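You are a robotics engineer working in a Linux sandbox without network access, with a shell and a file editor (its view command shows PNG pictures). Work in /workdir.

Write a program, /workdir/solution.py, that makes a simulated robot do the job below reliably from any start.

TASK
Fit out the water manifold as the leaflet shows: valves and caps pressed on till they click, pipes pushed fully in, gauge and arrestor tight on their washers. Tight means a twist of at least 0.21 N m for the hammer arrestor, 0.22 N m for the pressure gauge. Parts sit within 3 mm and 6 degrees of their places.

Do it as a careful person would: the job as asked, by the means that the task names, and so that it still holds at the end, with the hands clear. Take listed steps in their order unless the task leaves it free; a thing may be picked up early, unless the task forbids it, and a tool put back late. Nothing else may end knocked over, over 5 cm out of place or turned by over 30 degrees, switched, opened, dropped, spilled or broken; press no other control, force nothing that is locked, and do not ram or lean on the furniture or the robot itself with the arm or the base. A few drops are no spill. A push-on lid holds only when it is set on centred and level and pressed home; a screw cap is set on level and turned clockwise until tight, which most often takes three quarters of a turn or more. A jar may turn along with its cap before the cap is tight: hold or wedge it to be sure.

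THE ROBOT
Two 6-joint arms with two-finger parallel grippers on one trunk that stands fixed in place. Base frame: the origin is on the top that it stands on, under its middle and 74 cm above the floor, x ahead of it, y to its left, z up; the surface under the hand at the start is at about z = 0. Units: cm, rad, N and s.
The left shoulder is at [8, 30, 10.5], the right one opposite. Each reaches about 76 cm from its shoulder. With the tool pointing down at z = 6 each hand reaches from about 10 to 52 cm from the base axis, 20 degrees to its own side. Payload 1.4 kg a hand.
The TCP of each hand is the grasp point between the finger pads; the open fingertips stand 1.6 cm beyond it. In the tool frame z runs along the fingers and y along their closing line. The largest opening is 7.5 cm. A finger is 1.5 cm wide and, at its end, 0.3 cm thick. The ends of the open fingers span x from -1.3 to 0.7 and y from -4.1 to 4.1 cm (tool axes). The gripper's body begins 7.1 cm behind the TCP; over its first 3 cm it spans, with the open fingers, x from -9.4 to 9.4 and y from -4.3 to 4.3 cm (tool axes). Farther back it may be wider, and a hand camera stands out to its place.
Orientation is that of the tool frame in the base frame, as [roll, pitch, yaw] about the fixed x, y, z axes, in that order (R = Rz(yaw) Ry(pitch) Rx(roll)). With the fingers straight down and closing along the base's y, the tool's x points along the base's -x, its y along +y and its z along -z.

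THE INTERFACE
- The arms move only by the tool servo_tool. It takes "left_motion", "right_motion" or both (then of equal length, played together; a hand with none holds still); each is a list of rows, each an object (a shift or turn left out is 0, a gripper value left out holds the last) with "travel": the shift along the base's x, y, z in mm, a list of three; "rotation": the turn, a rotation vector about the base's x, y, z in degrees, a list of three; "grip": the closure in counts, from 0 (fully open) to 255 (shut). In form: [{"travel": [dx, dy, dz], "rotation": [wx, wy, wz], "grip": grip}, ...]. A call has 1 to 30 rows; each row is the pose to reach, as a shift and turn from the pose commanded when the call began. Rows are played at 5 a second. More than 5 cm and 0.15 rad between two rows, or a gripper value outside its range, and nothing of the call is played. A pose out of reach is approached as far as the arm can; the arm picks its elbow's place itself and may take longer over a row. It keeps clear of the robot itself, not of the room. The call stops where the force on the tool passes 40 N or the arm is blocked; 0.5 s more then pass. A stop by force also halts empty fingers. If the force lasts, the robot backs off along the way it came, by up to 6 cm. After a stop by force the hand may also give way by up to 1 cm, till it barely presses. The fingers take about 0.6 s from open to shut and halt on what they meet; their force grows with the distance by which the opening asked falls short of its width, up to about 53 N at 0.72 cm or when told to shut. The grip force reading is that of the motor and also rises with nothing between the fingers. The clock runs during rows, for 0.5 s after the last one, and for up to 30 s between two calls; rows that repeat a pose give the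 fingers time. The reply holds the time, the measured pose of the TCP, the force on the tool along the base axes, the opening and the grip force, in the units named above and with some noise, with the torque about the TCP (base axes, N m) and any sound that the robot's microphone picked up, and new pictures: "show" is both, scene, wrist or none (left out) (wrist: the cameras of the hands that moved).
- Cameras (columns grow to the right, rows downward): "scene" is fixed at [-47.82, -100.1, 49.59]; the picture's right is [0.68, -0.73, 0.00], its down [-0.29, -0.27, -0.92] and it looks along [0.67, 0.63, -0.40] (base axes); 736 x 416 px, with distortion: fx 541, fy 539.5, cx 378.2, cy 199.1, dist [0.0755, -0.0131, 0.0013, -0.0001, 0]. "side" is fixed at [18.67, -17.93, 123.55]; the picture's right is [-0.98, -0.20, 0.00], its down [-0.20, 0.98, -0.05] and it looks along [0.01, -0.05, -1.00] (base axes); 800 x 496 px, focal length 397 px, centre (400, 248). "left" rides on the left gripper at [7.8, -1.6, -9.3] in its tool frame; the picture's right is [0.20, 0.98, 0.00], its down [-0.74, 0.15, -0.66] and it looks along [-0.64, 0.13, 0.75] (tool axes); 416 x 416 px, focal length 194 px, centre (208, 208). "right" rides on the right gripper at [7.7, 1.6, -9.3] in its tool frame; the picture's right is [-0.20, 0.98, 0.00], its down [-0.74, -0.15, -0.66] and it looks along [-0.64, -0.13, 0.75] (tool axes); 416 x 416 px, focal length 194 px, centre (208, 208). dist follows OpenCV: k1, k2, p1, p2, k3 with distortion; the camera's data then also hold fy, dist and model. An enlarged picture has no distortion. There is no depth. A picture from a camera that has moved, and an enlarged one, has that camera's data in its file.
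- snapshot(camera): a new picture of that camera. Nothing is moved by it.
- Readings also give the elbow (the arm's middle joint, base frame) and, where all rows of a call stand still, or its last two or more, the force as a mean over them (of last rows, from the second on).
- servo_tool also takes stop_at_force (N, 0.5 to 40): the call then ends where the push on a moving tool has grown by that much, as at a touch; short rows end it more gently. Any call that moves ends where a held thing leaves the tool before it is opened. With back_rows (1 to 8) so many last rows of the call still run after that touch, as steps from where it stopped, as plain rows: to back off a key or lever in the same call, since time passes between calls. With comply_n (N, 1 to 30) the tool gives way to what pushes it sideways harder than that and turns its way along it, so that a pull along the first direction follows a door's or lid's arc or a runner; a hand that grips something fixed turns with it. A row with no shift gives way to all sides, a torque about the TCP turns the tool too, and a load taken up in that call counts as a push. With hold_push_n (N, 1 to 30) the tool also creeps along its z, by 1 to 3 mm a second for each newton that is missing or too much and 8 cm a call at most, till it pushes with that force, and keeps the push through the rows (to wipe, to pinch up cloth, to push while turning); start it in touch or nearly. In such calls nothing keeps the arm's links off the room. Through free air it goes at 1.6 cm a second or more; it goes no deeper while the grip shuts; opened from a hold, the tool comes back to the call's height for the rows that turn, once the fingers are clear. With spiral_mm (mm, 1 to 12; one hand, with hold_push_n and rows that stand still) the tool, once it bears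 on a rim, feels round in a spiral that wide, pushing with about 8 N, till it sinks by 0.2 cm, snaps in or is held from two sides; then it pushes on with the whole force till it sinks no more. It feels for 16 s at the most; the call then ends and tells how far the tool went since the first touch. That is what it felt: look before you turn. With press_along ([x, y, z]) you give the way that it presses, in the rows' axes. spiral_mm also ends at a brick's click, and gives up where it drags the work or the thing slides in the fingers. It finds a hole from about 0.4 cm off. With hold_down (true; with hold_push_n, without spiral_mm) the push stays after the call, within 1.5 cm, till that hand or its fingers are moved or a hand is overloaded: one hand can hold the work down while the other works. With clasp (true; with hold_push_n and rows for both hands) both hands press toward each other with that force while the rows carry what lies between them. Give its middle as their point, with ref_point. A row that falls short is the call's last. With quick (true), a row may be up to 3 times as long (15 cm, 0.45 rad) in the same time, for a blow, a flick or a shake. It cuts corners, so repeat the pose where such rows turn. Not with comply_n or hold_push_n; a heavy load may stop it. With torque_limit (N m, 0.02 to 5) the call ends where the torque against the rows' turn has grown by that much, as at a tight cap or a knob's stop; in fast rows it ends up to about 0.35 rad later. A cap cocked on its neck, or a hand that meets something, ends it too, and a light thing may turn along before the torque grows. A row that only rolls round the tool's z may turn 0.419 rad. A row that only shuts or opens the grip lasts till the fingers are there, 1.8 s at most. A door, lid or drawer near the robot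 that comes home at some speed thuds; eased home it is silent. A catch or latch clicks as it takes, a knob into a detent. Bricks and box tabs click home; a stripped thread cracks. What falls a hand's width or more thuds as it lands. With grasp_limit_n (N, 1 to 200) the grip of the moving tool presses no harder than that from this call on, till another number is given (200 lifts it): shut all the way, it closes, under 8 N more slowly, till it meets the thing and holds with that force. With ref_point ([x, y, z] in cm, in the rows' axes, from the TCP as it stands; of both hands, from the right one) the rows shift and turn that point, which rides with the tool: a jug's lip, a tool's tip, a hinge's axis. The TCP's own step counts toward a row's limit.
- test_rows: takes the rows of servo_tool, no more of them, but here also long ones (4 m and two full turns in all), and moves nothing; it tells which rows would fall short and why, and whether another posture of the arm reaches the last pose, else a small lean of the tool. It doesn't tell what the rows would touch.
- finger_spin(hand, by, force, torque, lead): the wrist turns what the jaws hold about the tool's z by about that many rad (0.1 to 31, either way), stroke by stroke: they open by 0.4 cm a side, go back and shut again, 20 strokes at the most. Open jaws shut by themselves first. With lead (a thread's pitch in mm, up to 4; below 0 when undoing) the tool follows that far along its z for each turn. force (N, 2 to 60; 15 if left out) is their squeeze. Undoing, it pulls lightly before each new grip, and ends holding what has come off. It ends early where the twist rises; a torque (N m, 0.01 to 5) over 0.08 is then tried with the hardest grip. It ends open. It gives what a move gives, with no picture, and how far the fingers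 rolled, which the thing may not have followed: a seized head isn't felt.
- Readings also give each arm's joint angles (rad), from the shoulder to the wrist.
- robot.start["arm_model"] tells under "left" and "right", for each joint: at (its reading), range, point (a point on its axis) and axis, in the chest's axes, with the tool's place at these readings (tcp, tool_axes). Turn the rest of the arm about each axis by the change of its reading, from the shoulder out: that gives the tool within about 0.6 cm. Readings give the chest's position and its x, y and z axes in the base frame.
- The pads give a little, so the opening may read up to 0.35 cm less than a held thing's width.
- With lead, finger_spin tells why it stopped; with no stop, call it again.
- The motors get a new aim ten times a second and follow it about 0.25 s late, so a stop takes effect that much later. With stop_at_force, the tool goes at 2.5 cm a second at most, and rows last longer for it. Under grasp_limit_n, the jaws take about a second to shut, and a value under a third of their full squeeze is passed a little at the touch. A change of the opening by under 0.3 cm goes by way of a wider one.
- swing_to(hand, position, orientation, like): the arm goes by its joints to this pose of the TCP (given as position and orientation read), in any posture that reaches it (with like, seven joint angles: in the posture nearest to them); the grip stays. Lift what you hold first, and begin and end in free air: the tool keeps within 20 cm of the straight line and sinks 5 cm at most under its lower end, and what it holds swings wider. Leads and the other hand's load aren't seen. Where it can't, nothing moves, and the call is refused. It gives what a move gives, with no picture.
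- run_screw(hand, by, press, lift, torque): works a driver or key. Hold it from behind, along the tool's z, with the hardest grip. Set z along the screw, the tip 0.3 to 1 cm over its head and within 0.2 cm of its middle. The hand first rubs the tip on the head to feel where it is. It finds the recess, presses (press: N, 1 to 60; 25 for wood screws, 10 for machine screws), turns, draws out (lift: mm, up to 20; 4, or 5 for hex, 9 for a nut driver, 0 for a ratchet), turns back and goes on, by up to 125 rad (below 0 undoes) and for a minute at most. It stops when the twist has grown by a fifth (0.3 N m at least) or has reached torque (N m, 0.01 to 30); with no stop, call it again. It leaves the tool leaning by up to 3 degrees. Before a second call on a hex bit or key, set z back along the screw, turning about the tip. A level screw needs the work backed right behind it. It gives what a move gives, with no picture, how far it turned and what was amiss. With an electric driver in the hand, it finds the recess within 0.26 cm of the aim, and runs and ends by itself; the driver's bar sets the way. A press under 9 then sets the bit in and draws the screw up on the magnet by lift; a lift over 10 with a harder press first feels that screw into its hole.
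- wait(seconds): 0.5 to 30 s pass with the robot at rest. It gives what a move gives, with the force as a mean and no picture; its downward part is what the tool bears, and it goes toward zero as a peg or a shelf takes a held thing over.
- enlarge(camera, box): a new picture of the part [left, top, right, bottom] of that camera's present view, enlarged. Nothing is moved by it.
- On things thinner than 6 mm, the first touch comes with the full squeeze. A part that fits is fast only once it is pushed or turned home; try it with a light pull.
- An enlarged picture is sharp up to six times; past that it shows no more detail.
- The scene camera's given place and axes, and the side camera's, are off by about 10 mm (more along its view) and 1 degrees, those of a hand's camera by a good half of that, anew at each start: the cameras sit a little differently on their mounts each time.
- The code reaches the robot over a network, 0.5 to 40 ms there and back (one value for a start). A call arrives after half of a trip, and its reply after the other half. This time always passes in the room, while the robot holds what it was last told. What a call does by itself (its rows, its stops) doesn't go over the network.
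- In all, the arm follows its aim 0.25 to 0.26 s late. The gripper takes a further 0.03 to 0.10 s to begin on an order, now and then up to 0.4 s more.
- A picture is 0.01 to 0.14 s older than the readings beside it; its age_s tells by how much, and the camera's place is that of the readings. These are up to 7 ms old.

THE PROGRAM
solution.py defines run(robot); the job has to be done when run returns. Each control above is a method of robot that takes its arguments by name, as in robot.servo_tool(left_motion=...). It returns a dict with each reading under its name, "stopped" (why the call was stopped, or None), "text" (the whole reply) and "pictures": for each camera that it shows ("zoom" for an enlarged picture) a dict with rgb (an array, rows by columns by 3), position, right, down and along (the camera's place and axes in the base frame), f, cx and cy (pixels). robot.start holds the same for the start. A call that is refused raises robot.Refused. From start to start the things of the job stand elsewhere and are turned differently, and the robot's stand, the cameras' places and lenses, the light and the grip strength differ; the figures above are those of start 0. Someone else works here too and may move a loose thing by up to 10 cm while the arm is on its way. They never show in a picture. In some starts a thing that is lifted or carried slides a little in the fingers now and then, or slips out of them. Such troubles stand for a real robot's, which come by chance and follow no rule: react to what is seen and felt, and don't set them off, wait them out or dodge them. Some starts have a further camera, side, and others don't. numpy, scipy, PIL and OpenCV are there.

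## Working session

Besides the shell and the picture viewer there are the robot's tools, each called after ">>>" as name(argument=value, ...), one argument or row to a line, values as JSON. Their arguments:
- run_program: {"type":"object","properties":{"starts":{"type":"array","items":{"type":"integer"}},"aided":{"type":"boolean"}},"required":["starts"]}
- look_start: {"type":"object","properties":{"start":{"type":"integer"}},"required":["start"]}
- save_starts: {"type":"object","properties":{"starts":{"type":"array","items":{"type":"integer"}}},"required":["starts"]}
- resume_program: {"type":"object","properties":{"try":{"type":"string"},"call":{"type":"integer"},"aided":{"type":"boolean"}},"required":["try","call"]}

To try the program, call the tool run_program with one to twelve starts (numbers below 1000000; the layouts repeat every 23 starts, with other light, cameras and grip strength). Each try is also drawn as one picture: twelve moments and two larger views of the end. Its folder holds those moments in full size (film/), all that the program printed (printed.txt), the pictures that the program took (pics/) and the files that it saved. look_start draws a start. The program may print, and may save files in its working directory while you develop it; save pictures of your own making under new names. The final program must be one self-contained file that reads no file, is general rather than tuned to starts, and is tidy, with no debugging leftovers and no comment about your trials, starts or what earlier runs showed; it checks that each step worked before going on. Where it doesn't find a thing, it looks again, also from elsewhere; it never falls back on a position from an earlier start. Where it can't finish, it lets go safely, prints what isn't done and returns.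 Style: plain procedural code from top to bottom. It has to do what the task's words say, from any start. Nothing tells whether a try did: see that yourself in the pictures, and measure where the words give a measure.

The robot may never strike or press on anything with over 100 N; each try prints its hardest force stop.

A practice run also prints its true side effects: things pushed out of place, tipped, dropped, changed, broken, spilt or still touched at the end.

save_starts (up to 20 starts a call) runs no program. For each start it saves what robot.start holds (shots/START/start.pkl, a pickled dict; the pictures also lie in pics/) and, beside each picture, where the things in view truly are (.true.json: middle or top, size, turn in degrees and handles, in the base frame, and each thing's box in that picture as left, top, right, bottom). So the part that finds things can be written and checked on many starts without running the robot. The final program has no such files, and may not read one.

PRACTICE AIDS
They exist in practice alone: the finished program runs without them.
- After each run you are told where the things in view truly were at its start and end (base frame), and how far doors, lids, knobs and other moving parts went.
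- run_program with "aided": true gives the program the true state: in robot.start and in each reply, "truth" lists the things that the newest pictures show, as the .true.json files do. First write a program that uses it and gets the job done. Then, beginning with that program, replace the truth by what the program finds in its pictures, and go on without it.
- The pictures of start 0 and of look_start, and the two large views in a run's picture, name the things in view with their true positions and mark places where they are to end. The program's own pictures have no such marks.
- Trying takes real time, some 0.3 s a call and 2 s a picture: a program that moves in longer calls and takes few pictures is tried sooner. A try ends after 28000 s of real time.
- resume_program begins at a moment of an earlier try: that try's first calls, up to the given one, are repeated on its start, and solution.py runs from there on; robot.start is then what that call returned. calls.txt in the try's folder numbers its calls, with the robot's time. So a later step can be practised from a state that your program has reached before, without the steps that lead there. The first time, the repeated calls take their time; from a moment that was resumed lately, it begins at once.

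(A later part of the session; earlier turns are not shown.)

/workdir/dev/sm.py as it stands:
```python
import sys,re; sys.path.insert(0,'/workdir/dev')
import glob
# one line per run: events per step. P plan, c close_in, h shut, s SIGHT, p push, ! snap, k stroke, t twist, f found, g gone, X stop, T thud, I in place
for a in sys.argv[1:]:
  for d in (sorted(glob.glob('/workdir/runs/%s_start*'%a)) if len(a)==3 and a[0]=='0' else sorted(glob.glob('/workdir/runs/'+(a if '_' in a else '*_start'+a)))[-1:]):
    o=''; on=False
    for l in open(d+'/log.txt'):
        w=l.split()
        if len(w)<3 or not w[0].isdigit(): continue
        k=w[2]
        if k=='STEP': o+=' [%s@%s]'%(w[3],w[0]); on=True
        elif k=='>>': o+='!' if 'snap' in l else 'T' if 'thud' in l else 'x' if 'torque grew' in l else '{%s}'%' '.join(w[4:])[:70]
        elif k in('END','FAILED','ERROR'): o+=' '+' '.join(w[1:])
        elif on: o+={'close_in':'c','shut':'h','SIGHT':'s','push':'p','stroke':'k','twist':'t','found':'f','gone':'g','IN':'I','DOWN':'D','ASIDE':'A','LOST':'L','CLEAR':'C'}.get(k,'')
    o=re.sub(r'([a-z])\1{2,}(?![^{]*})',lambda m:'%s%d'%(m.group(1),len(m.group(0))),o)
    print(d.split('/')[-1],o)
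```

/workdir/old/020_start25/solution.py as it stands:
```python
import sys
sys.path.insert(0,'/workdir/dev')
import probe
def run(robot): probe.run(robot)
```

```bash
cd /workdir && python dev/sm.py 025 | sed -E 's/\{[^}]*out of reach[^}]*\}/{R}/g; s/\{[^}]*left the t[^}]*\}/{DROP}/g'; cat runs/025*/stall.txt | head
```

```text
025_start23  [0@240]cchssp3sI [1@312]chssp3sI [2@346]chssk5xkt3I [3@438]chssk6xkttI [4@515]chssp!psI [5@561]chssp!psI [6@588]cchssp!psI [7@647]chssp!psI [8@677]chD [8@695]chssp!psI [9@723]chD [9@745]chssp!psI [10@775]chspspsp7sI [11@880]f [11@910]chD [11@937]chsps{the right upper arm leant on something, up to 4 N}pspsps{R}ps{R}{the right upper arm leant on something, up to 7 N}ps{R}ps{R}{the right upper arm leant on something, up to 5 N}ps{R}{R}{R}A{R} 960.1 ERROR travel{R}{R} 961.9 ERROR travel{R}{R} 964.3 ERROR travel{R}{R}{the right upper arm leant on something, up to 9 N}{the right upper arm leant on something, up to 9 N}f [11@1055]f [11@1306] [11@1565] 1170.5 END 126.285
025_start26  [0@208]chssp3sI [1@268]chssp3sI [2@297]chssk5xkttkxkt6I [3@404]cchssk6xkt3I [4@468]chssp!psI [5@549]f [5@558]cchs3p!psI [6@591]chssp!psI [7@673]chssp!psI [8@731]c3hssp!psI [9@793]chD [9@821]chss!psI [10@885]CchD [10@1030]chspsp6sI [11@1147]c4hspsp6sI [12@1240]chspspspspsp6sI [13@1372]chspspspsp7sIchp6sIchp5sI [14@1588]chssp5sI [15@1647]chssp5sI [16@1699]chssp5sI [17@1759]f [17@1778]f [17@1970] 1372.9 END 146.37
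025_start28  [0@259]cchssp3sI [1@320]chssp3sI [2@349]chssk6xkt4I [3@440]chssk5xkttkxkttI [4@503]chs3p!psI [5@633]chssp!psI [6@689]chssp!psI [7@742]chssp!psI [8@773]chD [8@791]chssp!psI [9@817]chD [9@835]chssp!psI [10@861]chspspsp6sI [11@983]chs{the right upper arm leant on something, up to 5 N}{the right upper arm leant on something, up to 5 N}psp6sp6sp5sIchp5sp5sp5sIchp5sI [11@1159]cch{heard: pop}TAff [11@1248]f [11@1288]ff [11@1562] 1190.9 END 125.091
025_start32  [0@325]c4 [0@396]ggfgf3 [0@464]{R}ggf3 [0@520]ff [0@532]ffgfgf 341.4 ERROR travel 363.8 ERROR travel 363.8 ERROR travel 363.8 ERROR travel 363.8 ERROR travel 363.8 ERROR travel 363.8 ERROR travel 363.8 ERROR travel 363.8 ERROR travel 363.8 ERROR travel 363.8 ERROR travel 363.8 ERROR travel 363.8 ERROR travel 363.8 ERROR travel 363.8 ERROR travel 363.8 ERROR travelf [0@843] 463.1 END 163.015
025_start37  [0@214]chssp3sI [1@255]chssp3sI [2@308]chs3k10xkttI [3@393]chT 430.8 ERROR travelAf [3@442]f [3@448]f4gfgfg3ff [3@1023] 700.7 END 147.731
025_start38  [0@215]chssp3sI [1@290]chssp3sI [2@322]gfchssk6xkttkxkt7xkt3I [3@443]chssk5xkt3kxkttI [4@511]chssp!psI [5@581]chssp!psI [6@611]gchssp!psI [7@679]cchD [7@709]chss!psI [8@744]chD [8@769]chss!psI [9@796]ff [9@839]ch{DROP}f3 [9@1098]f [9@1351] 1043.9 END 131.366
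025_start39  [0@186]cchssp4sI [1@225]g3f3 [1@263]c [1@286]f [1@297]fc4 [1@324]cchssp3sI [2@368]chssk5xkt3kxkt5I [3@442]chs3k10xkt3kkxkt3I [4@529]chssp!psI [5@556]cchs3p!psI [6@590]fchssp!psI [7@620]gchD [7@645]chs3!psI [8@674]chD [8@698]chs3!psI [9@741]chD [9@760]chs3!psI [10@794]cchspspspsp6sI [11@862]chspsp6sI [12@909]chspsp6sI [13@962]cchspspspspspspspspspspspspsA [13@1048]c3hspsp7sI [14@1089]chssp5sp4sp4sI [15@1135]chssp5sI [16@1165]c3hs3p4sI [17@1203]chD [17@1240]chs3p5sI 1499.8 END 118.441
025_start41  [0@363]chssp3sI [1@432]chssp3sI [2@462]chssk6xkt3ktI [3@567]chD [3@622]chssk6xkttI [4@688]chssp!psI [5@796]chssp!psI [6@824]chss!psI [7@899]chssp!psI [8@929]chssp!psI [9@961] [9@1178] [9@1405] 999.6 END 115.415
025_start42  [0@219]cchssp4sI [1@265]c [1@288]cc [1@312]c4 [1@340] [1@357]cchf [1@393]f [1@400]fgfgfgff 404.4 ERROR travel 404.4 ERROR travel 404.4 ERROR travel 404.4 ERROR travel 404.4 ERROR travel 404.4 ERROR travel 404.4 ERROR travel 404.4 ERROR travel 404.4 ERROR travel 404.4 ERROR travel 404.4 ERROR travel 404.4 ERROR travel 404.4 ERROR travel 404.4 ERROR travel 404.4 ERROR travel 404.4 ERROR travel 404.4 ERROR travel 404.4 ERROR travel 404.4 ERROR travel 404.4 ERROR travel 404.4 ERROR travel 404.4 ERROR travel 404.4 ERROR travel 404.4 ERROR travel 404.4 ERROR travel 404.4 ERROR travel 404.4 ERROR travel 404.4 ERROR travel 404.4 ERROR travel 404.4 ERROR travel 404.4 ERROR travel 404.4 ERROR travel 404.4 ERROR travel 404.4 ERROR travel 404.4 ERROR travel 404.4 ERROR travel 404.4 ERROR travel 404.4 ERROR travel 404.4 ERROR travel 404.4 ERROR travel 404.4 ERROR travel 404.4 ERROR travel 404.4 ERROR travel 404.4 ERROR travel 404.4 ERROR travel [1@812] 404.4 ERROR travel 404.4 END 318.112
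025_start43  [0@203]chssp3sI [1@281]chssp3sI [2@350]cchssk6xkt3I [3@439]chs4k16xkt3I [4@578]chssp!psI [5@615]chssp!psI [6@691]chs4!psI [7@739]chs3!psI [8@769]chD [8@794]chs3!psI [9@833]chss!psI [10@858]chspsp6sI [11@931]chspspspspspspspspspspspsAD [11@1025]chspsp7sI [12@1110]chspsp6sI [13@1183]chspsp7sI [14@1240]chssp5sI [15@1270]chssp4sI [16@1299]chssp5sI [17@1331]chD [17@1368]chssp6sI 1376.3 END 98.147
025_start44  [0@380]gchssp3sI [1@447]fcchssp5sI [2@480]chssk6xkt4I [3@566]f [3@581]chssk5xkttkxkttI [4@644]chssp!psI [5@699]chs7p!psI [6@745]CchD [6@824]fchss!psI [7@856]chssp!psI [8@883]chssp!psI [9@910]chssp!psI [10@936]chspspsp6sI [11@991]cchspspsp6sI [12@1046]chspspspsp6sI [13@1111]chspspspsp7sI [14@1161]chssp5sI [15@1198]chssp5sI [16@1229]chssp5sI [17@1258]chssp5sI 1243.4 END 107.808
025_start45  [0@316]cchssppsI [1@376]gchssp3sI [2@406]chssk7xkt4I [3@488]chf [3@526]ch{DROP}f [3@561]chD [3@624]chssk6xkt3xkttI [4@692]chssp!psI [5@720]ff [5@1000]fgff [5@1029] 890.5 END 107.834
```

```bash
cd /workdir; ls; wc -l src/*; df -h . | tail -1; ls runs 2>/dev/null | tail -30
```

```text
dev
old
pics
runs
shots
solution.py
src
start0
v
   71 src/10_base.py
  108 src/20_models.py
  120 src/30_vision.py
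   77 src/35_colour.py
  300 src/40_arm.py
   75 src/50_look.py
  182 src/60_plan.py
  190 src/65_grasp.py
  137 src/68_recognise.py
  109 src/75_survey.py
  184 src/78_handle.py
  181 src/80_mount.py
  117 src/90_job.py
 1851 total
/dev/vda        252G   11G   71G  13% /
019_start12
019_start13
019_start14
019_start23
019_start24
019_start25
019_start26
019_start28
019_start29
019_start31
019_start32
019_start33
021_start25
023_start26
023_start31
023_start33
024_start26
025_start23
025_start26
025_start28
025_start32
025_start37
025_start38
025_start39
025_start41
025_start42
025_start43
025_start44
025_start45
```

```bash
cd /workdir; cat dev/main.py dev/whole.py dev/build.py
```

```text
import os; os.environ['OPENBLAS_NUM_THREADS']='1'
import core,devlog,pickle,glob,shutil,time
from core import *
def final(robot):
    P=[]
    for cam,box in (('side',None),('scene',None)):
        try: P.append(robot.snapshot(camera=cam)['pictures'][cam])
        except Exception: pass
    job=devlog.unmark(sorted(glob.glob('marks/*_job.pkl'))[-1])[0]; a=job['arms'][0]; B=a['foot']@inv(nudge(a['stand'],a['trim'][:6]))
    for cam,p in zip(('side','scene')[-len(P):],list(P)):
        for y in (-12,12):
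            d=apply(B,(-2,y,8))-p['position']; z=d@p['along']; u,v=p['cx']+p['f']*(d@p['right'])/z,p['cy']+p['f']*(d@p['down'])/z; h=15*p['f']/z
            try: P.append(robot.enlarge(camera=cam,box=[int(u-h),int(v-h),int(u+h),int(v+h)])['pictures']['zoom'])
            except Exception: pass
    pickle.dump(P,open('out.pkl','wb'))
def whole(robot):
    shutil.copy('/workdir/dev/core.py','core_used.py')
    robot=devlog.Spy(robot); core.run(robot); log("END",time.process_time()); final(robot)
def part(robot,path,last=18):
    robot=devlog.Spy(robot); job,n=devlog.unmark(sorted(glob.glob('/workdir/runs/'+path))[-1],robot)
    while n<last and do_step(job,n): n+=1
    travel(job, job["arms"][0], tucked(job["arms"][0], -1.2)); log('END',n); final(robot)
def some(robot,steps):
    shutil.copy('/workdir/dev/core.py','core_used.py'); robot=devlog.Spy(robot)
    job = new_job(robot)
    assert get_bearings(job); sweep(job, [step[:2] for step in STEPS]); bad=[]
    for n in steps:
        if len(bad)<2 and not do_step(job,n): bad.append(n); log('FAILED',n)
    travel(job, job["arms"][0], tucked(job["arms"][0], -1.2)); log('END',bad,time.process_time()); print(bad); final(robot)
def dry(job,first=0,last=18):
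    out=[]
    for n,(kind,colour,y) in enumerate(STEPS[:last]):
        goal=at(y=y)@FITS[kind][0]
        for v in job['parts']:
            if v['fitted'] and v['kind']=='valve' and abs(v['pose'][1,3]-y)<1: goal=v['pose']@FITS[kind][0]
        L=loose(job,kind,colour); s=''; t=time.process_time()
        if not L: out.append('%d:MISSING'%n); job['parts'].append(dict(kind=kind,colour=colour,pose=goal,fitted=True,spread=ON_A_TOP)); continue
        part=L[0]
        for k in range(7 if n>=first else 0):
            m=next_move(job,L,goal)
            if m is None: s+='NONE'; break
            c=m['final'] and clearing_move(job,n,m['part'])
            if c: c['part']['pose']=c['end']; s+='[%s%.0f]'%(c['part']['kind'][0].upper(),c['total']); continue
            part=m['part']; part['pose']=m['end']; s+=m['arm']['name'][0]+('%.0f'%m['total'] if k==0 else '')
            if m['final']: break
        part.update(pose=goal,fitted=True)
        if n>=first: out.append('%d:%s'%(n,s)+('(%.0fs)'%(time.process_time()-t) if time.process_time()-t>8 else '')); log('DRY',out[-1])
    return ' '.join(out)
def plans(robot):
    shutil.copy('/workdir/dev/core.py','core_used.py'); robot=devlog.Spy(robot); job=new_job(robot)
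    assert get_bearings(job); sweep(job,[step[:2] for step in STEPS]); travel(job,job['arms'][0],parked(job['arms'][0]))
    mark('job',(job,0)); log('END',dry(job))
import sys
sys.path.insert(0,'/workdir/dev')
import main
def run(robot): main.whole(robot)
import glob,sys
t=''.join(open(f).read() for f in sorted(glob.glob('/workdir/src/[0-9]*.py'))).rstrip()+'\n'
open('/workdir/dev/core.py','w').write(t)
if 'final' in sys.argv:
    open('/workdir/solution.py','w').write(''.join(l for l in t.splitlines(True) if not l.rstrip().endswith('#D')))
```

```bash
cd /workdir; cat src/10_base.py src/20_models.py src/40_arm.py
```

```text
"""Fit out the water manifold as its leaflet shows.

Lengths are in cm and poses are 4 x 4 matrices. The world frame is the manifold's own: its origin
lies on the table under the middle of the plate, y points to the HOT end and the labels face -x.
"""
import itertools
import re

import cv2
import numpy as np
from numpy.linalg import inv, norm
from scipy.spatial import ConvexHull
from scipy.spatial.transform import Rotation
from devlog import log, keep, mark  #D

X, Y, Z = range(3)
SAME = np.eye(4)
UP = np.array([0.0, 0.0, 1.0])
QUARTER = np.pi / 2


# ---------------------------------------------------------------- poses

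def at(x=0.0, y=0.0, z=0.0):
    pose = np.eye(4)
    pose[:3, 3] = x, y, z
    return pose


def turn(axis, angle):
    """The turn about one of the axes; an array of angles gives an array of poses."""
    pose = np.zeros(np.shape(angle) + (4, 4)) + SAME
    i, j = (axis + 1) % 3, (axis + 2) % 3
    pose[..., i, i] = pose[..., j, j] = np.cos(angle)
    pose[..., j, i] = np.sin(angle)
    pose[..., i, j] = -np.sin(angle)
    return pose


def all_round(axis, count):
    return turn(axis, np.arange(count) * 2 * np.pi / count)


def apply(pose, points):
    return np.asarray(points, float) @ pose[:3, :3].T + pose[:3, 3]


def unit(vectors):
    return vectors / (norm(vectors, axis=-1, keepdims=True) + 1e-12)


def nudge(pose, step, pivot=None):
    """The pose turned by the rotation vector step[:3] about the pivot, and shifted by step[3:]."""
    pivot = pose[:3, 3] if pivot is None else pivot
    change = np.eye(4)
    change[:3, :3] = Rotation.from_rotvec(step[:3]).as_matrix()
    change[:3, 3] = pivot + step[3:] - change[:3, :3] @ pivot
    return change @ pose


def gap(start, end):
    """The step that nudges one pose into another."""
    turned_by = Rotation.from_matrix(end[..., :3, :3] @ np.swapaxes(start[..., :3, :3], -1, -2))
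    return np.concatenate([turned_by.as_rotvec(), end[..., :3, 3] - start[..., :3, 3]], axis=-1)


def nearest(poses, pose):
    """Of several poses, the one that is turned most like the given one."""
    return poses[np.argmax((poses[:, :3, :3] * pose[:3, :3]).sum(axis=(1, 2)))]


# ---------------------------------------------------------------- shapes of the things

def rod(paint, radius, low, high, bevels=(0.0, 0.0), pose=SAME, sides=36):
    """A convex piece that is round about the z axis of the pose, with bevelled ends."""
    profile = {(radius - bevels[0], low), (radius, low + bevels[0]),
               (radius, high - bevels[1]), (radius - bevels[1], high)}
    points = np.vstack([(all_round(Z, sides) @ at(r, 0, z))[:, :3, 3] for r, z in sorted(profile)])
    return {"paint": paint, "points": apply(pose, points), "frame": pose @ at(z=(low + high) / 2),
            "half": np.array([radius, radius, (high - low) / 2]), "corner": radius}


def block(paint, one, other, bevel=0.0, pose=SAME):
    """A box between two corners, with bevelled edges."""
    low, high = np.minimum(one, other), np.maximum(one, other)
    points = [corner for inset in (1 - np.eye(3)) * bevel
              for corner in itertools.product(*zip(low + inset, high - inset))]
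    return {"paint": paint, "points": apply(pose, points), "frame": pose @ at(*(low + high) / 2),
            "half": (high - low) / 2, "corner": 0.0}


def shape(pieces, step=0.2):
    """Join convex pieces. An edge sample holds its place, direction, two face normals and sharpness."""
    edges = []
    for piece in pieces:
        hull, first = ConvexHull(piece["points"]), len(edges)
        normals = hull.equations[:, :3] * ([-1, -1, 1] if piece["paint"] == "air" else 1)
        for face, corner in np.argwhere(hull.neighbors > np.arange(len(normals))[:, None]):
            one, other = normals[face], normals[hull.neighbors[face, corner]]
            a, b = piece["points"][np.delete(hull.simplices[face], corner)]
            if one @ other < 0.99999 and norm(b - a) > 0.06:
                count = max(1, round(norm(b - a) / step))
                rest = [*unit(b - a), *one, *other, one @ other < 0.87]
                edges += [[*(a + (b - a) * (k + 0.5) / count), *rest] for k in range(count)]
        piece["planes"] = np.unique(hull.equations.round(6), axis=0)
        piece["middle"] = (piece["points"].min(0) + piece["points"].max(0)) / 2
        piece["size"] = norm(piece["points"] - piece["middle"], axis=1).max()
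        piece["dots"] = piece["points"] if piece["size"] < 7 else np.array(edges[first:])[:, :3]
    points = np.vstack([piece["points"] for piece in pieces])
    middle = (points.min(0) + points.max(0)) / 2
    return {"pieces": pieces, "edges": np.random.default_rng(0).permutation(edges), "points": points,
            "low": points.min(0), "high": points.max(0), "middle": middle, "size": norm(points - middle, axis=1).max()}


STUBS = (14.7, 9.3, 3.9, -3.9, -9.3, -14.7)
BOSS_Y, BOSS_TOP, BOSS_SEAT = 21.5, 7.18, 5.45
STUB_TOP, STUB_SEAT = 7.6, 5.42
OUTLET = at(z=3.68) @ turn(X, QUARTER)
LEAFLET_SLANT = turn(Y, 0.5)


def manifold_shape():
    pieces = [block("white", (-4.84, -25.55, 0), (4.84, 25.55, 1.53), 0.12)]
    for end, paint in ((1, "red"), (-1, "blue")):
        pieces += [block(paint, (-4.37, end * 8.35, 1), (-2.64, end * 17.26, 1.54)),
                   rod("copper", 1.26, 1.63, 23.96, (0.25, 0.25), at(z=3.61) @ turn(X, -end * QUARTER)),
                   rod("brass", 1.68, 4.23, BOSS_SEAT, (0, 0.16), at(y=end * BOSS_Y), sides=6),
                   rod("brass", 0.98, 5, BOSS_TOP, (0, 0.1), at(y=end * BOSS_Y))]
        for x, y in itertools.product((-1.38, 1.38), (end * 6.61, end * 18.1)):
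            pieces.append(block(paint, (x - 0.46, y - 0.56, 1), (x + 0.46, y + 0.56, 4.36), 0.13))
    for y in STUBS:
        pieces += [rod("copper", 1.22, 4, STUB_SEAT, (0, 0.15), at(y=y)),
                   rod("copper", 0.8, 5, STUB_TOP, (0, 0.14), at(y=y))]
    return shape(pieces, 0.3)


def finger_shape(side):
    """One finger, with its pad in the plane y = 0. A level is z, two bounds of x and two of y."""
    levels = [(1.42, -0.39, 0.5, 0, 0.156), (1.265, -0.64, 0.72, -0.016, 0.195), (-1.37, -2.96, 0.744, 0.078, 0.66),
              (-5.2, -5.9, 0.78, 0.205, 2.225), (-6.2, -6.8, 0.42, 0.33, 2.48)]
    rings = [[(x, side * y, z) for x in (back, front) for y in (inner, outer)]
             for z, back, front, inner, outer in levels]
    finger = shape([{"paint": "black", "points": np.vstack(part)} for part in (rings[:3], rings[2:])], 0.08)
    edges = finger["edges"]
    true_edge = (edges[:, Z] > -6.1) & (edges[:, X] > -5.3) & ((abs(edges[:, 5]) > 0.05) | (edges[:, Z] > 0))
    finger["edges"] = edges[true_edge] * ([1] * 12 + [0])
    return finger


SHAPES = {
    "manifold": manifold_shape(),
    "washer": shape([rod("green", 1.6, 0.07, 0.43, sides=60), rod("air", 1.055, 0.069, 0.431, sides=48)]),
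    "arrestor": shape([rod("brass", 1.57, 0, 2.08), rod("copper", 1.385, 1, 8.8, (0, 0.5))]),
    "gauge": shape([rod("brass", 1.55, 0, 3), rod("black", 2.58, 2.15, 4.4, (0.22, 0.22), sides=60),
                    rod("white", 2.34, 4.3, 4.401, sides=60)]),
    "cap": shape([rod("black", 1.26, 0, 2.78, (0, 0.13))]),
    "valve": shape([rod("black", 1.42, 0, 0.45, (0.08, 0)), rod("brass", 1.4, 0.45, 5.18, (0, 0.16)),
                    rod("brass", 0.9, 5, 5.63, pose=turn(Z, QUARTER), sides=6),
                    block("steel", (-0.33, -0.33, 5), (0.33, 0.33, 6.77)),
                    rod("brass", 1.2, 1.24, 3.31, pose=OUTLET), rod("black", 1.22, 3.31, 3.81, (0, 0.08), OUTLET),
                    rod("hole", 0.98, 3, 3.82, pose=OUTLET)]),
    "pipe": shape([rod("colour", 0.8, -4.5, 4.5, (0.1, 0.1)), rod("hole", 0.6, -4.501, 4.501)]),
    "handle": shape([block("colour", (-2, -0.8, 0), (2, 0.8, 1.8), 0.29)], 0.12),
    "finger+": finger_shape(1),
    "finger-": finger_shape(-1),
    "palm": shape([block("black", (-9.4, -6.3, -10.2), (1.0, 6.3, -6.4)), rod("black", 3.4, -15, -9, pose=at(-4.4))]),
    "parked hand": shape([block("black", (-11, -8, -27), (12, 8, -6)), block("black", (-9, -7, -7), (2, 7, 2))], 3),
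    "parked forearm": shape([block("black", (-11, -5, -6), (5, 5, 28))], 3),
    "parked upper arm": shape([rod("black", 5, -3, 31, sides=8)], 3),
    "upper arm": shape([rod("black", 3.6, -5, 28, sides=8)], 3),
    "foot": shape([block("black", (-3.6, -10, 0), (3.6, 10, 0.3)), rod("black", 6.4, 0, 8, sides=12),
                   rod("black", 5, 8, 15, sides=12)], 3),
    "mast": shape([rod("black", 5.8, 0, 5.3, sides=12), rod("black", 4.3, 5, 10, sides=12),
                   rod("black", 3, 0, 70, pose=at(1, 0, 6) @ turn(Y, -0.32), sides=8)], 3),
    "leaflet": shape([block("white", (0, -21, 0), (0.3, 21, 30), pose=LEAFLET_SLANT)], 0.5),
    "backdrop": shape([block("white", (0, -120, -5), (2, 120, 90))], 5),
}


# ---------------------------------------------------------------- the arms' geometry

LINKS = ((at(z=10.5), Z), (at(x=2), Y), (at(z=26.4), Y), (at(x=-6, z=24.5), Y), (at(z=7.4), X), (SAME, Z))
FLANGE_TO_TOOL = at(4.4, 0, 16.63)
LOWEST = np.array([-2.56, -1.515, 0.32, -1.515, -1.515, -2.04])
HIGHEST = np.array([2.56, 2.04, 3.03, 1.515, 1.515, 2.04])
WEIGHTS = ((1, 13.7, (0, 0, 13.2)), (2, 9.8, (-3, 0, 12.25)), (3, 4.4, (5, 0, 5)), (4, 3.9, (0, 0, 0)),
           (5, 5.9, (0.3, 0, 7)))
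STIFFNESS = np.array([95, 95, 95, 10, 10, 10.0])
SAG = np.radians([0, 0.07, 0.12, 0.37, 0.6, 0])
PLAY = np.radians([0.14, 0.05, 0.02, 0.03, 0.03, 0.04])
# What an arm's calibration holds: its stand, the joints' offsets, sag and play, and the camera's seat.
TRIM_SPREAD = np.r_[0.01, 0.01, 0.1, 3, 3, 1, np.radians([0.01, 1.5, 1.5, 4, 4, 4]), SAG / 2 + 1e-6, PLAY / 2,
                    0.01, 0.01, 0.01, 0.1, 0.1, 0.1]


def chain(joints):
    """The frames of the six links and of the tool, on the arm's own foot."""
    frames = [SAME]
    for k, (link, axis) in enumerate(LINKS):
        frames.append(frames[-1] @ link @ turn(axis, joints[..., k]))
    return frames[1:] + [frames[-1] @ FLANGE_TO_TOOL]


def solve(tool):
    """The joint angles for tool poses given on the arm's own foot; NaN where out of reach."""
    wrist = (tool @ inv(FLANGE_TO_TOOL))[..., :3, 3]
    swing = np.arctan2(wrist[..., Y], wrist[..., X])
    hand = turn(Z, -swing) @ tool
    pitch = np.arctan2(hand[..., 0, 2], hand[..., 2, 2]) % (2 * np.pi)
    out = np.hypot(wrist[..., X], wrist[..., Y]) - 2 - 7.4 * np.sin(pitch)
    high = wrist[..., Z] - 10.5 - 7.4 * np.cos(pitch)
    upper, fore = 26.4, np.hypot(24.5, 6)
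    cosine = (out ** 2 + high ** 2 - upper ** 2 - fore ** 2) / (2 * upper * fore)
    bend = np.arccos(np.where(abs(cosine) < 1.01, cosine.clip(-1, 1), np.nan))
    shoulder = np.arctan2(out, high) - np.arctan2(fore * np.sin(bend), upper + fore * cosine)
    elbow = bend + np.arctan2(6, 24.5)
    return np.stack([swing, shoulder, elbow, pitch - shoulder - elbow, -np.arcsin(hand[..., 1, 2].clip(-1, 1)),
                     np.arctan2(hand[..., 1, 0], hand[..., 1, 1])], axis=-1)


def leeway(joints):
    """How far the joints are from their nearest limit; negative where they cannot be taken."""
    return np.nan_to_num(np.minimum(joints - LOWEST, HIGHEST - joints).min(-1), nan=-1.0)


def torques(frames, point, force):
    """The joint torques (N m) that a force at a point on the arm amounts to."""
    return np.stack([(np.cross(point - frame[..., :3, 3], force) * frame[..., :3, axis]).sum(-1) / 100
                     for frame, (_, axis) in zip(frames, LINKS)], axis=-1)


def own_weight(joints):
    frames = chain(joints)
    return sum(torques(frames, (frames[link] @ at(*middle))[..., :3, 3], -weight * UP) * (np.arange(6) <= link)
               for link, weight, middle in WEIGHTS)


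def joint_error(trim, load, way=0.0):
    """By how much the true joint angles exceed their readings."""
    slack = np.radians(0.15) * np.tanh(load / 0.05) * (np.arange(6) == 4)
    return trim[6:12] + (SAG + trim[12:18]) * load + slack - (PLAY + trim[18:24]) * way


def true_tool(arm, trim, joints, load, way):
    tool = chain(joints + joint_error(trim, load, way))[-1]
    return nudge(arm["stand"], trim[:6]) @ tool @ nudge(SAME, trim[24:])


def footing(arm):
    """Where the arm's foot stands in the world."""
    return nudge(arm["stand"], arm["trim"][:6])


def tool_at(arm, joints, way=0.0):
    """The tool's true pose in the world at these joint readings."""
    return true_tool(arm, arm["trim"], joints, own_weight(joints), way)


def tool_now(arm):
    return tool_at(arm, arm["joints"], arm["way"])


def joints_for(arm, tool):
    """The joint readings at which the tool truly has this pose in the world."""
    trim = arm["trim"]
    joints = solve(inv(footing(arm)) @ tool @ inv(nudge(SAME, trim[24:])))
    return joints - joint_error(trim, own_weight(joints - trim[6:12]))


def calibrate(arm):
    """Fit the arm's trim to all the places where its camera has seen the manifold."""
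    joints, way, tools, pivots, roots = (np.array(column) for column in zip(*arm["fixes"]))
    load = own_weight(joints)
    spots = inv(tools) @ np.array([at(*pivot) for pivot in pivots])

    def misfit(trim):
        return np.einsum("nij,nj->ni", roots, gap(tools @ spots, true_tool(arm, trim, joints, load, way) @ spots))

    trim = arm["trim"]
    for softness in (30, 6, 3):
        now = misfit(trim)
        weight = np.repeat(1 / (1 + (now ** 2).sum(1) / softness ** 2), 6) ** 0.5
        rates = np.array([(misfit(trim + 1e-5 * e) - now).ravel() / 1e-5 for e in np.eye(len(trim))])
        trim = trim - np.linalg.solve(rates * weight @ rates.T + np.diag(TRIM_SPREAD ** -2),
                                      rates * weight @ now.ravel() + trim / TRIM_SPREAD ** 2)
    arm["trim"] = trim
    log("calibrate", arm["name"], len(joints), np.sort(norm(misfit(trim), axis=1))[[0, len(joints) // 2, -1]])  #D


# ---------------------------------------------------------------- moving an arm

def new_arm(robot, name):
    side = 1 if name == "left" else -1
    arm = {"robot": robot, "name": name, "side": side, "foot": at(6, 30 * side), "stand": at(6, 30 * side),
           "trim": np.zeros(len(TRIM_SPREAD)), "fixes": [], "way": np.zeros(6), "load": None, "heard": "",
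           "table": None, "grasps": {}, "lag": np.repeat([0.005, 0.009], [2, 4]), "doubt": doubts(0.003, 0.004)}
    take_reading(arm, robot.start)
    arm["aim"] = arm["joints"]
    picture = robot.start["pictures"][name]
    camera = at(*picture["position"])
    camera[:3, :3] = Rotation.from_matrix(np.c_[picture["right"], picture["down"], picture["along"]]).as_matrix()
    arm["camera"] = inv(arm["foot"] @ chain(arm["joints"])[-1]) @ camera
    arm["lens"] = {"f": picture["f"], "centre": np.array([picture["cx"], picture["cy"]]), "size": len(picture["rgb"])}
    return arm


def take_reading(arm, reply):
    name = arm["name"]
    tool = at(*reply[name + "_position"])
    tool[:3, :3] = Rotation.from_euler("xyz", reply[name + "_orientation"]).as_matrix()
    arm["joints"] = solve(inv(arm["foot"]) @ tool)
    arm["width"] = reply[name + "_width"]
    arm["force"] = np.array(reply.get(name + "_mean force", reply[name + "_wrist_force"]))
    arm["twist"] = reply[name + "_ft_torque"][Z]
    arm["heard"] += reply.get("text", "").lower()
    arm["reply"] = reply  #D


def in_reach(arm, path):
    """Ask the robot whether it would take these postures; it keeps a margin of its own from its body."""
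    hub = np.r_[path[0][0], tucked(arm, 0)[1:5], path[0][5]]
    way_in = [*np.linspace(arm["aim"], hub, 6)[1:], *np.linspace(hub, path[0], 5)[1:-1]]
    try:
        text = arm["robot"].test_rows(**rows_for(arm, [*way_in, *path]))["text"]
    except arm["robot"].Refused:
        return False
    short = re.search(r"fall short: row (\d+, )*(\d+)", text)
    return not short or int(short[2]) <= len(way_in) or "other arm" in text


def row_count(path):
    """How many rows each step of a joint path needs at full speed."""
    tools = chain(np.asarray(path))[-1]
    steps = gap(tools[:-1], tools[1:])
    return np.maximum.reduce([norm(steps[:, :3], axis=1) / 0.14, norm(steps[:, 3:], axis=1) / 4.6,
                              abs(np.diff(path, axis=0)).max(1) / 0.25])


def rows_for(arm, path):
    """The rows that take the tool from its commanded pose along a joint path."""
    tools = chain(np.array([arm["aim"], *path]))[-1]
    return {arm["name"] + "_motion": [{"rotation": np.degrees(step[:3]).tolist(), "travel": (10 * step[3:]).tolist()}
                                      for step in gap(tools[0], tools[1:])]}


def play(arm, path, **options):
    """Command one row for each set of joint angles. Tells whether all of them were played."""
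    path = np.array([arm["aim"], *np.clip(path, LOWEST - 0.015, HIGHEST + 0.015)])
    path = [row for a, b, count in zip(path, path[1:], row_count(path))
            for row in np.linspace(a, b, int(count * 0.97) + 2)[1:]]
    for first in range(0, len(path), 30):
        try:
            reply = arm["robot"].servo_tool(**rows_for(arm, path[first:first + 30]), **options)
        except arm["robot"].Refused:
            log("ERROR refused")  #D
            return False
        take_reading(arm, reply)
        if reply["stopped"] or "out of reach" in reply["text"]:
            arm["aim"] = arm["joints"]
            arm["doubt"] = doubts(0.05, 0.001)
            return False
        arm["aim"] = path[first:first + 30][-1]
    return True


def trail(arm, joints):
    """How far friction keeps each joint behind its aim; the shoulder rubs the more, the more it bears."""
    return arm["lag"] * (1 + 0.18 * abs(own_weight(joints)) * (np.arange(6) == 1))


def doubts(aim, lag):
    """The covariance of the commanded pose and the six lags, from their spreads as angles."""
    return np.diag(np.repeat([aim, 30 * aim, lag, lag], 3) ** 2)


def learn_friction(arm, way):
    """Kalman step on the commanded pose and the joints' friction, from where they came to rest going that way."""
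    def corrected(error):
        return solve(at(*error[3:6]) @ chain(aim)[-1] @ nudge(SAME, np.r_[error[:3], 0, 0, 0]))

    aim, doubt = arm["aim"], arm["doubt"]
    surprise = arm["joints"] + trail(arm, aim) * way - aim
    rates = np.vstack([[(corrected(1e-5 * e) - aim) / 1e-5 for e in np.eye(6)],
                       -np.diag(trail(arm, aim) / arm["lag"] * way)])
    scatter = rates.T @ doubt @ rates + np.diag(np.where(way == 0, 0.012, 0.003) ** 2)
    oddness = surprise @ inv(scatter) @ surprise / 20
    gain = doubt @ rates @ inv(scatter) / max(oddness, 1)
    if leeway(corrected(gain @ surprise)) > -1:
        arm["aim"] = corrected(gain @ surprise)
        arm["lag"] = np.clip(arm["lag"] + (gain @ surprise)[6:], 0.001, 0.03)
        arm["doubt"] = doubt - gain @ rates.T @ doubt + doubts(0.0002 + 0.005 * np.clip(oddness - 1, 0, 2), 0.0004)


def follow(arm, route, speed=1.0, free=True, **options):
    """Go along a joint path, easing in and out and leading the joints' friction. Tells whether it got there.

    A move that ends free of any touch also teaches how much friction there is.
    """
    route = np.array([arm["joints"], *route])
    if np.isnan(route).any():
        return False
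    fine = np.vstack([np.linspace(a, b, 8, endpoint=False) for a, b in zip(route, route[1:])] + [route[-1]])
    marks = np.r_[0, np.cumsum(row_count(fine) + 1e-6)]
    count = int(marks[-1] / speed) + 4
    pace = np.minimum(np.minimum(np.arange(1, count + 1) / 2, np.arange(count, 0, -1) / 3.5 - 0.15), 1)
    path = np.array([np.interp(np.cumsum(pace) / pace.sum() * marks[-1], marks, joint) for joint in fine.T]).T
    ways = [np.clip((arm["aim"] - arm["joints"]) / trail(arm, arm["joints"]), -1, 1)]
    for step in np.diff([route[0], *path], axis=0):
        ways.append(np.clip(ways[-1] + step / 0.002, -1, 1))
    last_stretch = path[-1] - [route[0], *path][-min(count + 1, 7)]
    path = path + trail(arm, path) * ways[1:]
    if not play(arm, [*path, path[-1]], **options):
        return False
    way = np.sign(last_stretch) * (last_stretch * ways[-1] > 0.015)
    arm["way"] = np.where(way == 0, arm["way"], way)
    log("  follow", len(path), "miss", (1000 * (arm["joints"] - route[-1])).round(), "way", way, "lag", (1000 * arm["lag"]).round(), arm["force"], arm["twist"])  #D
    if free:
        learn_friction(arm, way)
    return True


def eased(arm, tool, most=0.5):
    """The joints for a pose, with the tool leant outward about its tip as far as the wrist needs."""
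    outward = tool[:3, 3] - arm["stand"][:3, 3]
    hinge = at(*tool[:3, 3]) @ turn(Z, np.arctan2(outward[Y], outward[X]))
    choices = joints_for(arm, hinge @ turn(Y, -np.arange(0, most, 0.01)) @ inv(hinge) @ tool)
    return choices[np.argmax(leeway(choices).clip(max=0.02).round(2))]


def line(arm, start, end):
    """The joint path that takes the tool straight from one pose toward another, as far as it can."""
    step = gap(start, end)
    shares = np.linspace(0, 1, int(norm(step[3:]) / 1.5 + 10 * norm(step[:3])) + 2)[1:]
    path = np.array([eased(arm, nudge(start, share * step)) for share in shares])
    return path[np.cumprod(leeway(path) > -0.05) > 0].clip(LOWEST, HIGHEST)


def slide(arm, tool, speed=0.4, free=True):
    path = line(arm, tool_now(arm), tool)
    return len(path) > 0 and follow(arm, path, speed, free)


def set_jaws(arm, width, force=200):
    """Open the jaws to a width, or shut them (width 0) with at most that force."""
    rows = [{"grip": int(np.clip(round(255 * (1 - width / 7.5)), 0, 255))}] * 3
    take_reading(arm, arm["robot"].servo_tool(**{arm["name"] + "_motion": rows}, grasp_limit_n=force))


def regain(arm):
    """Where a call was cut short, the pose that the motors aim at is unsure; a free move up shows it."""
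    if arm["doubt"][0, 0] > 0.02 ** 2:
        slide(arm, at(z=3) @ tool_now(arm))


def run_up(arm, start, end, spot):
    """A posture near the start from which every joint has to move to the end, so that none sticks."""
    goal = joints_for(arm, end)
    step = np.nan_to_num(eased(arm, start) - goal)
    choices = goal + np.where(abs(step) > 0.03, step, list(itertools.product((-0.028, 0.028), repeat=6)))
    return choices[np.argmin(norm((tool_at(arm, choices) - start) @ np.r_[spot, 1], axis=1))]


def press(arm, tool, point, force):
    """Aim the soft joints so far beyond a near pose that the tool, held there, pushes on a point with a force."""
    joints = eased(arm, tool)
    if leeway(joints) < -0.05:
        return False
    own = inv(footing(arm))
    strain = torques(chain(joints + arm["trim"][6:12]), apply(own, point), own[:3, :3] @ force) / STIFFNESS
    onward = np.nan_to_num(joints_for(arm, at(*unit(force)) @ tool) - joints)
    aim = joints + strain + trail(arm, joints) * np.clip(onward / 0.01, -1, 1)
    return play(arm, [*np.linspace(arm["aim"], aim, 5)[1:], aim])


def relax(arm):
    """Take the strain off the joints."""
    play(arm, [*np.linspace(arm["aim"], arm["joints"], 4)[1:], arm["joints"]])
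```

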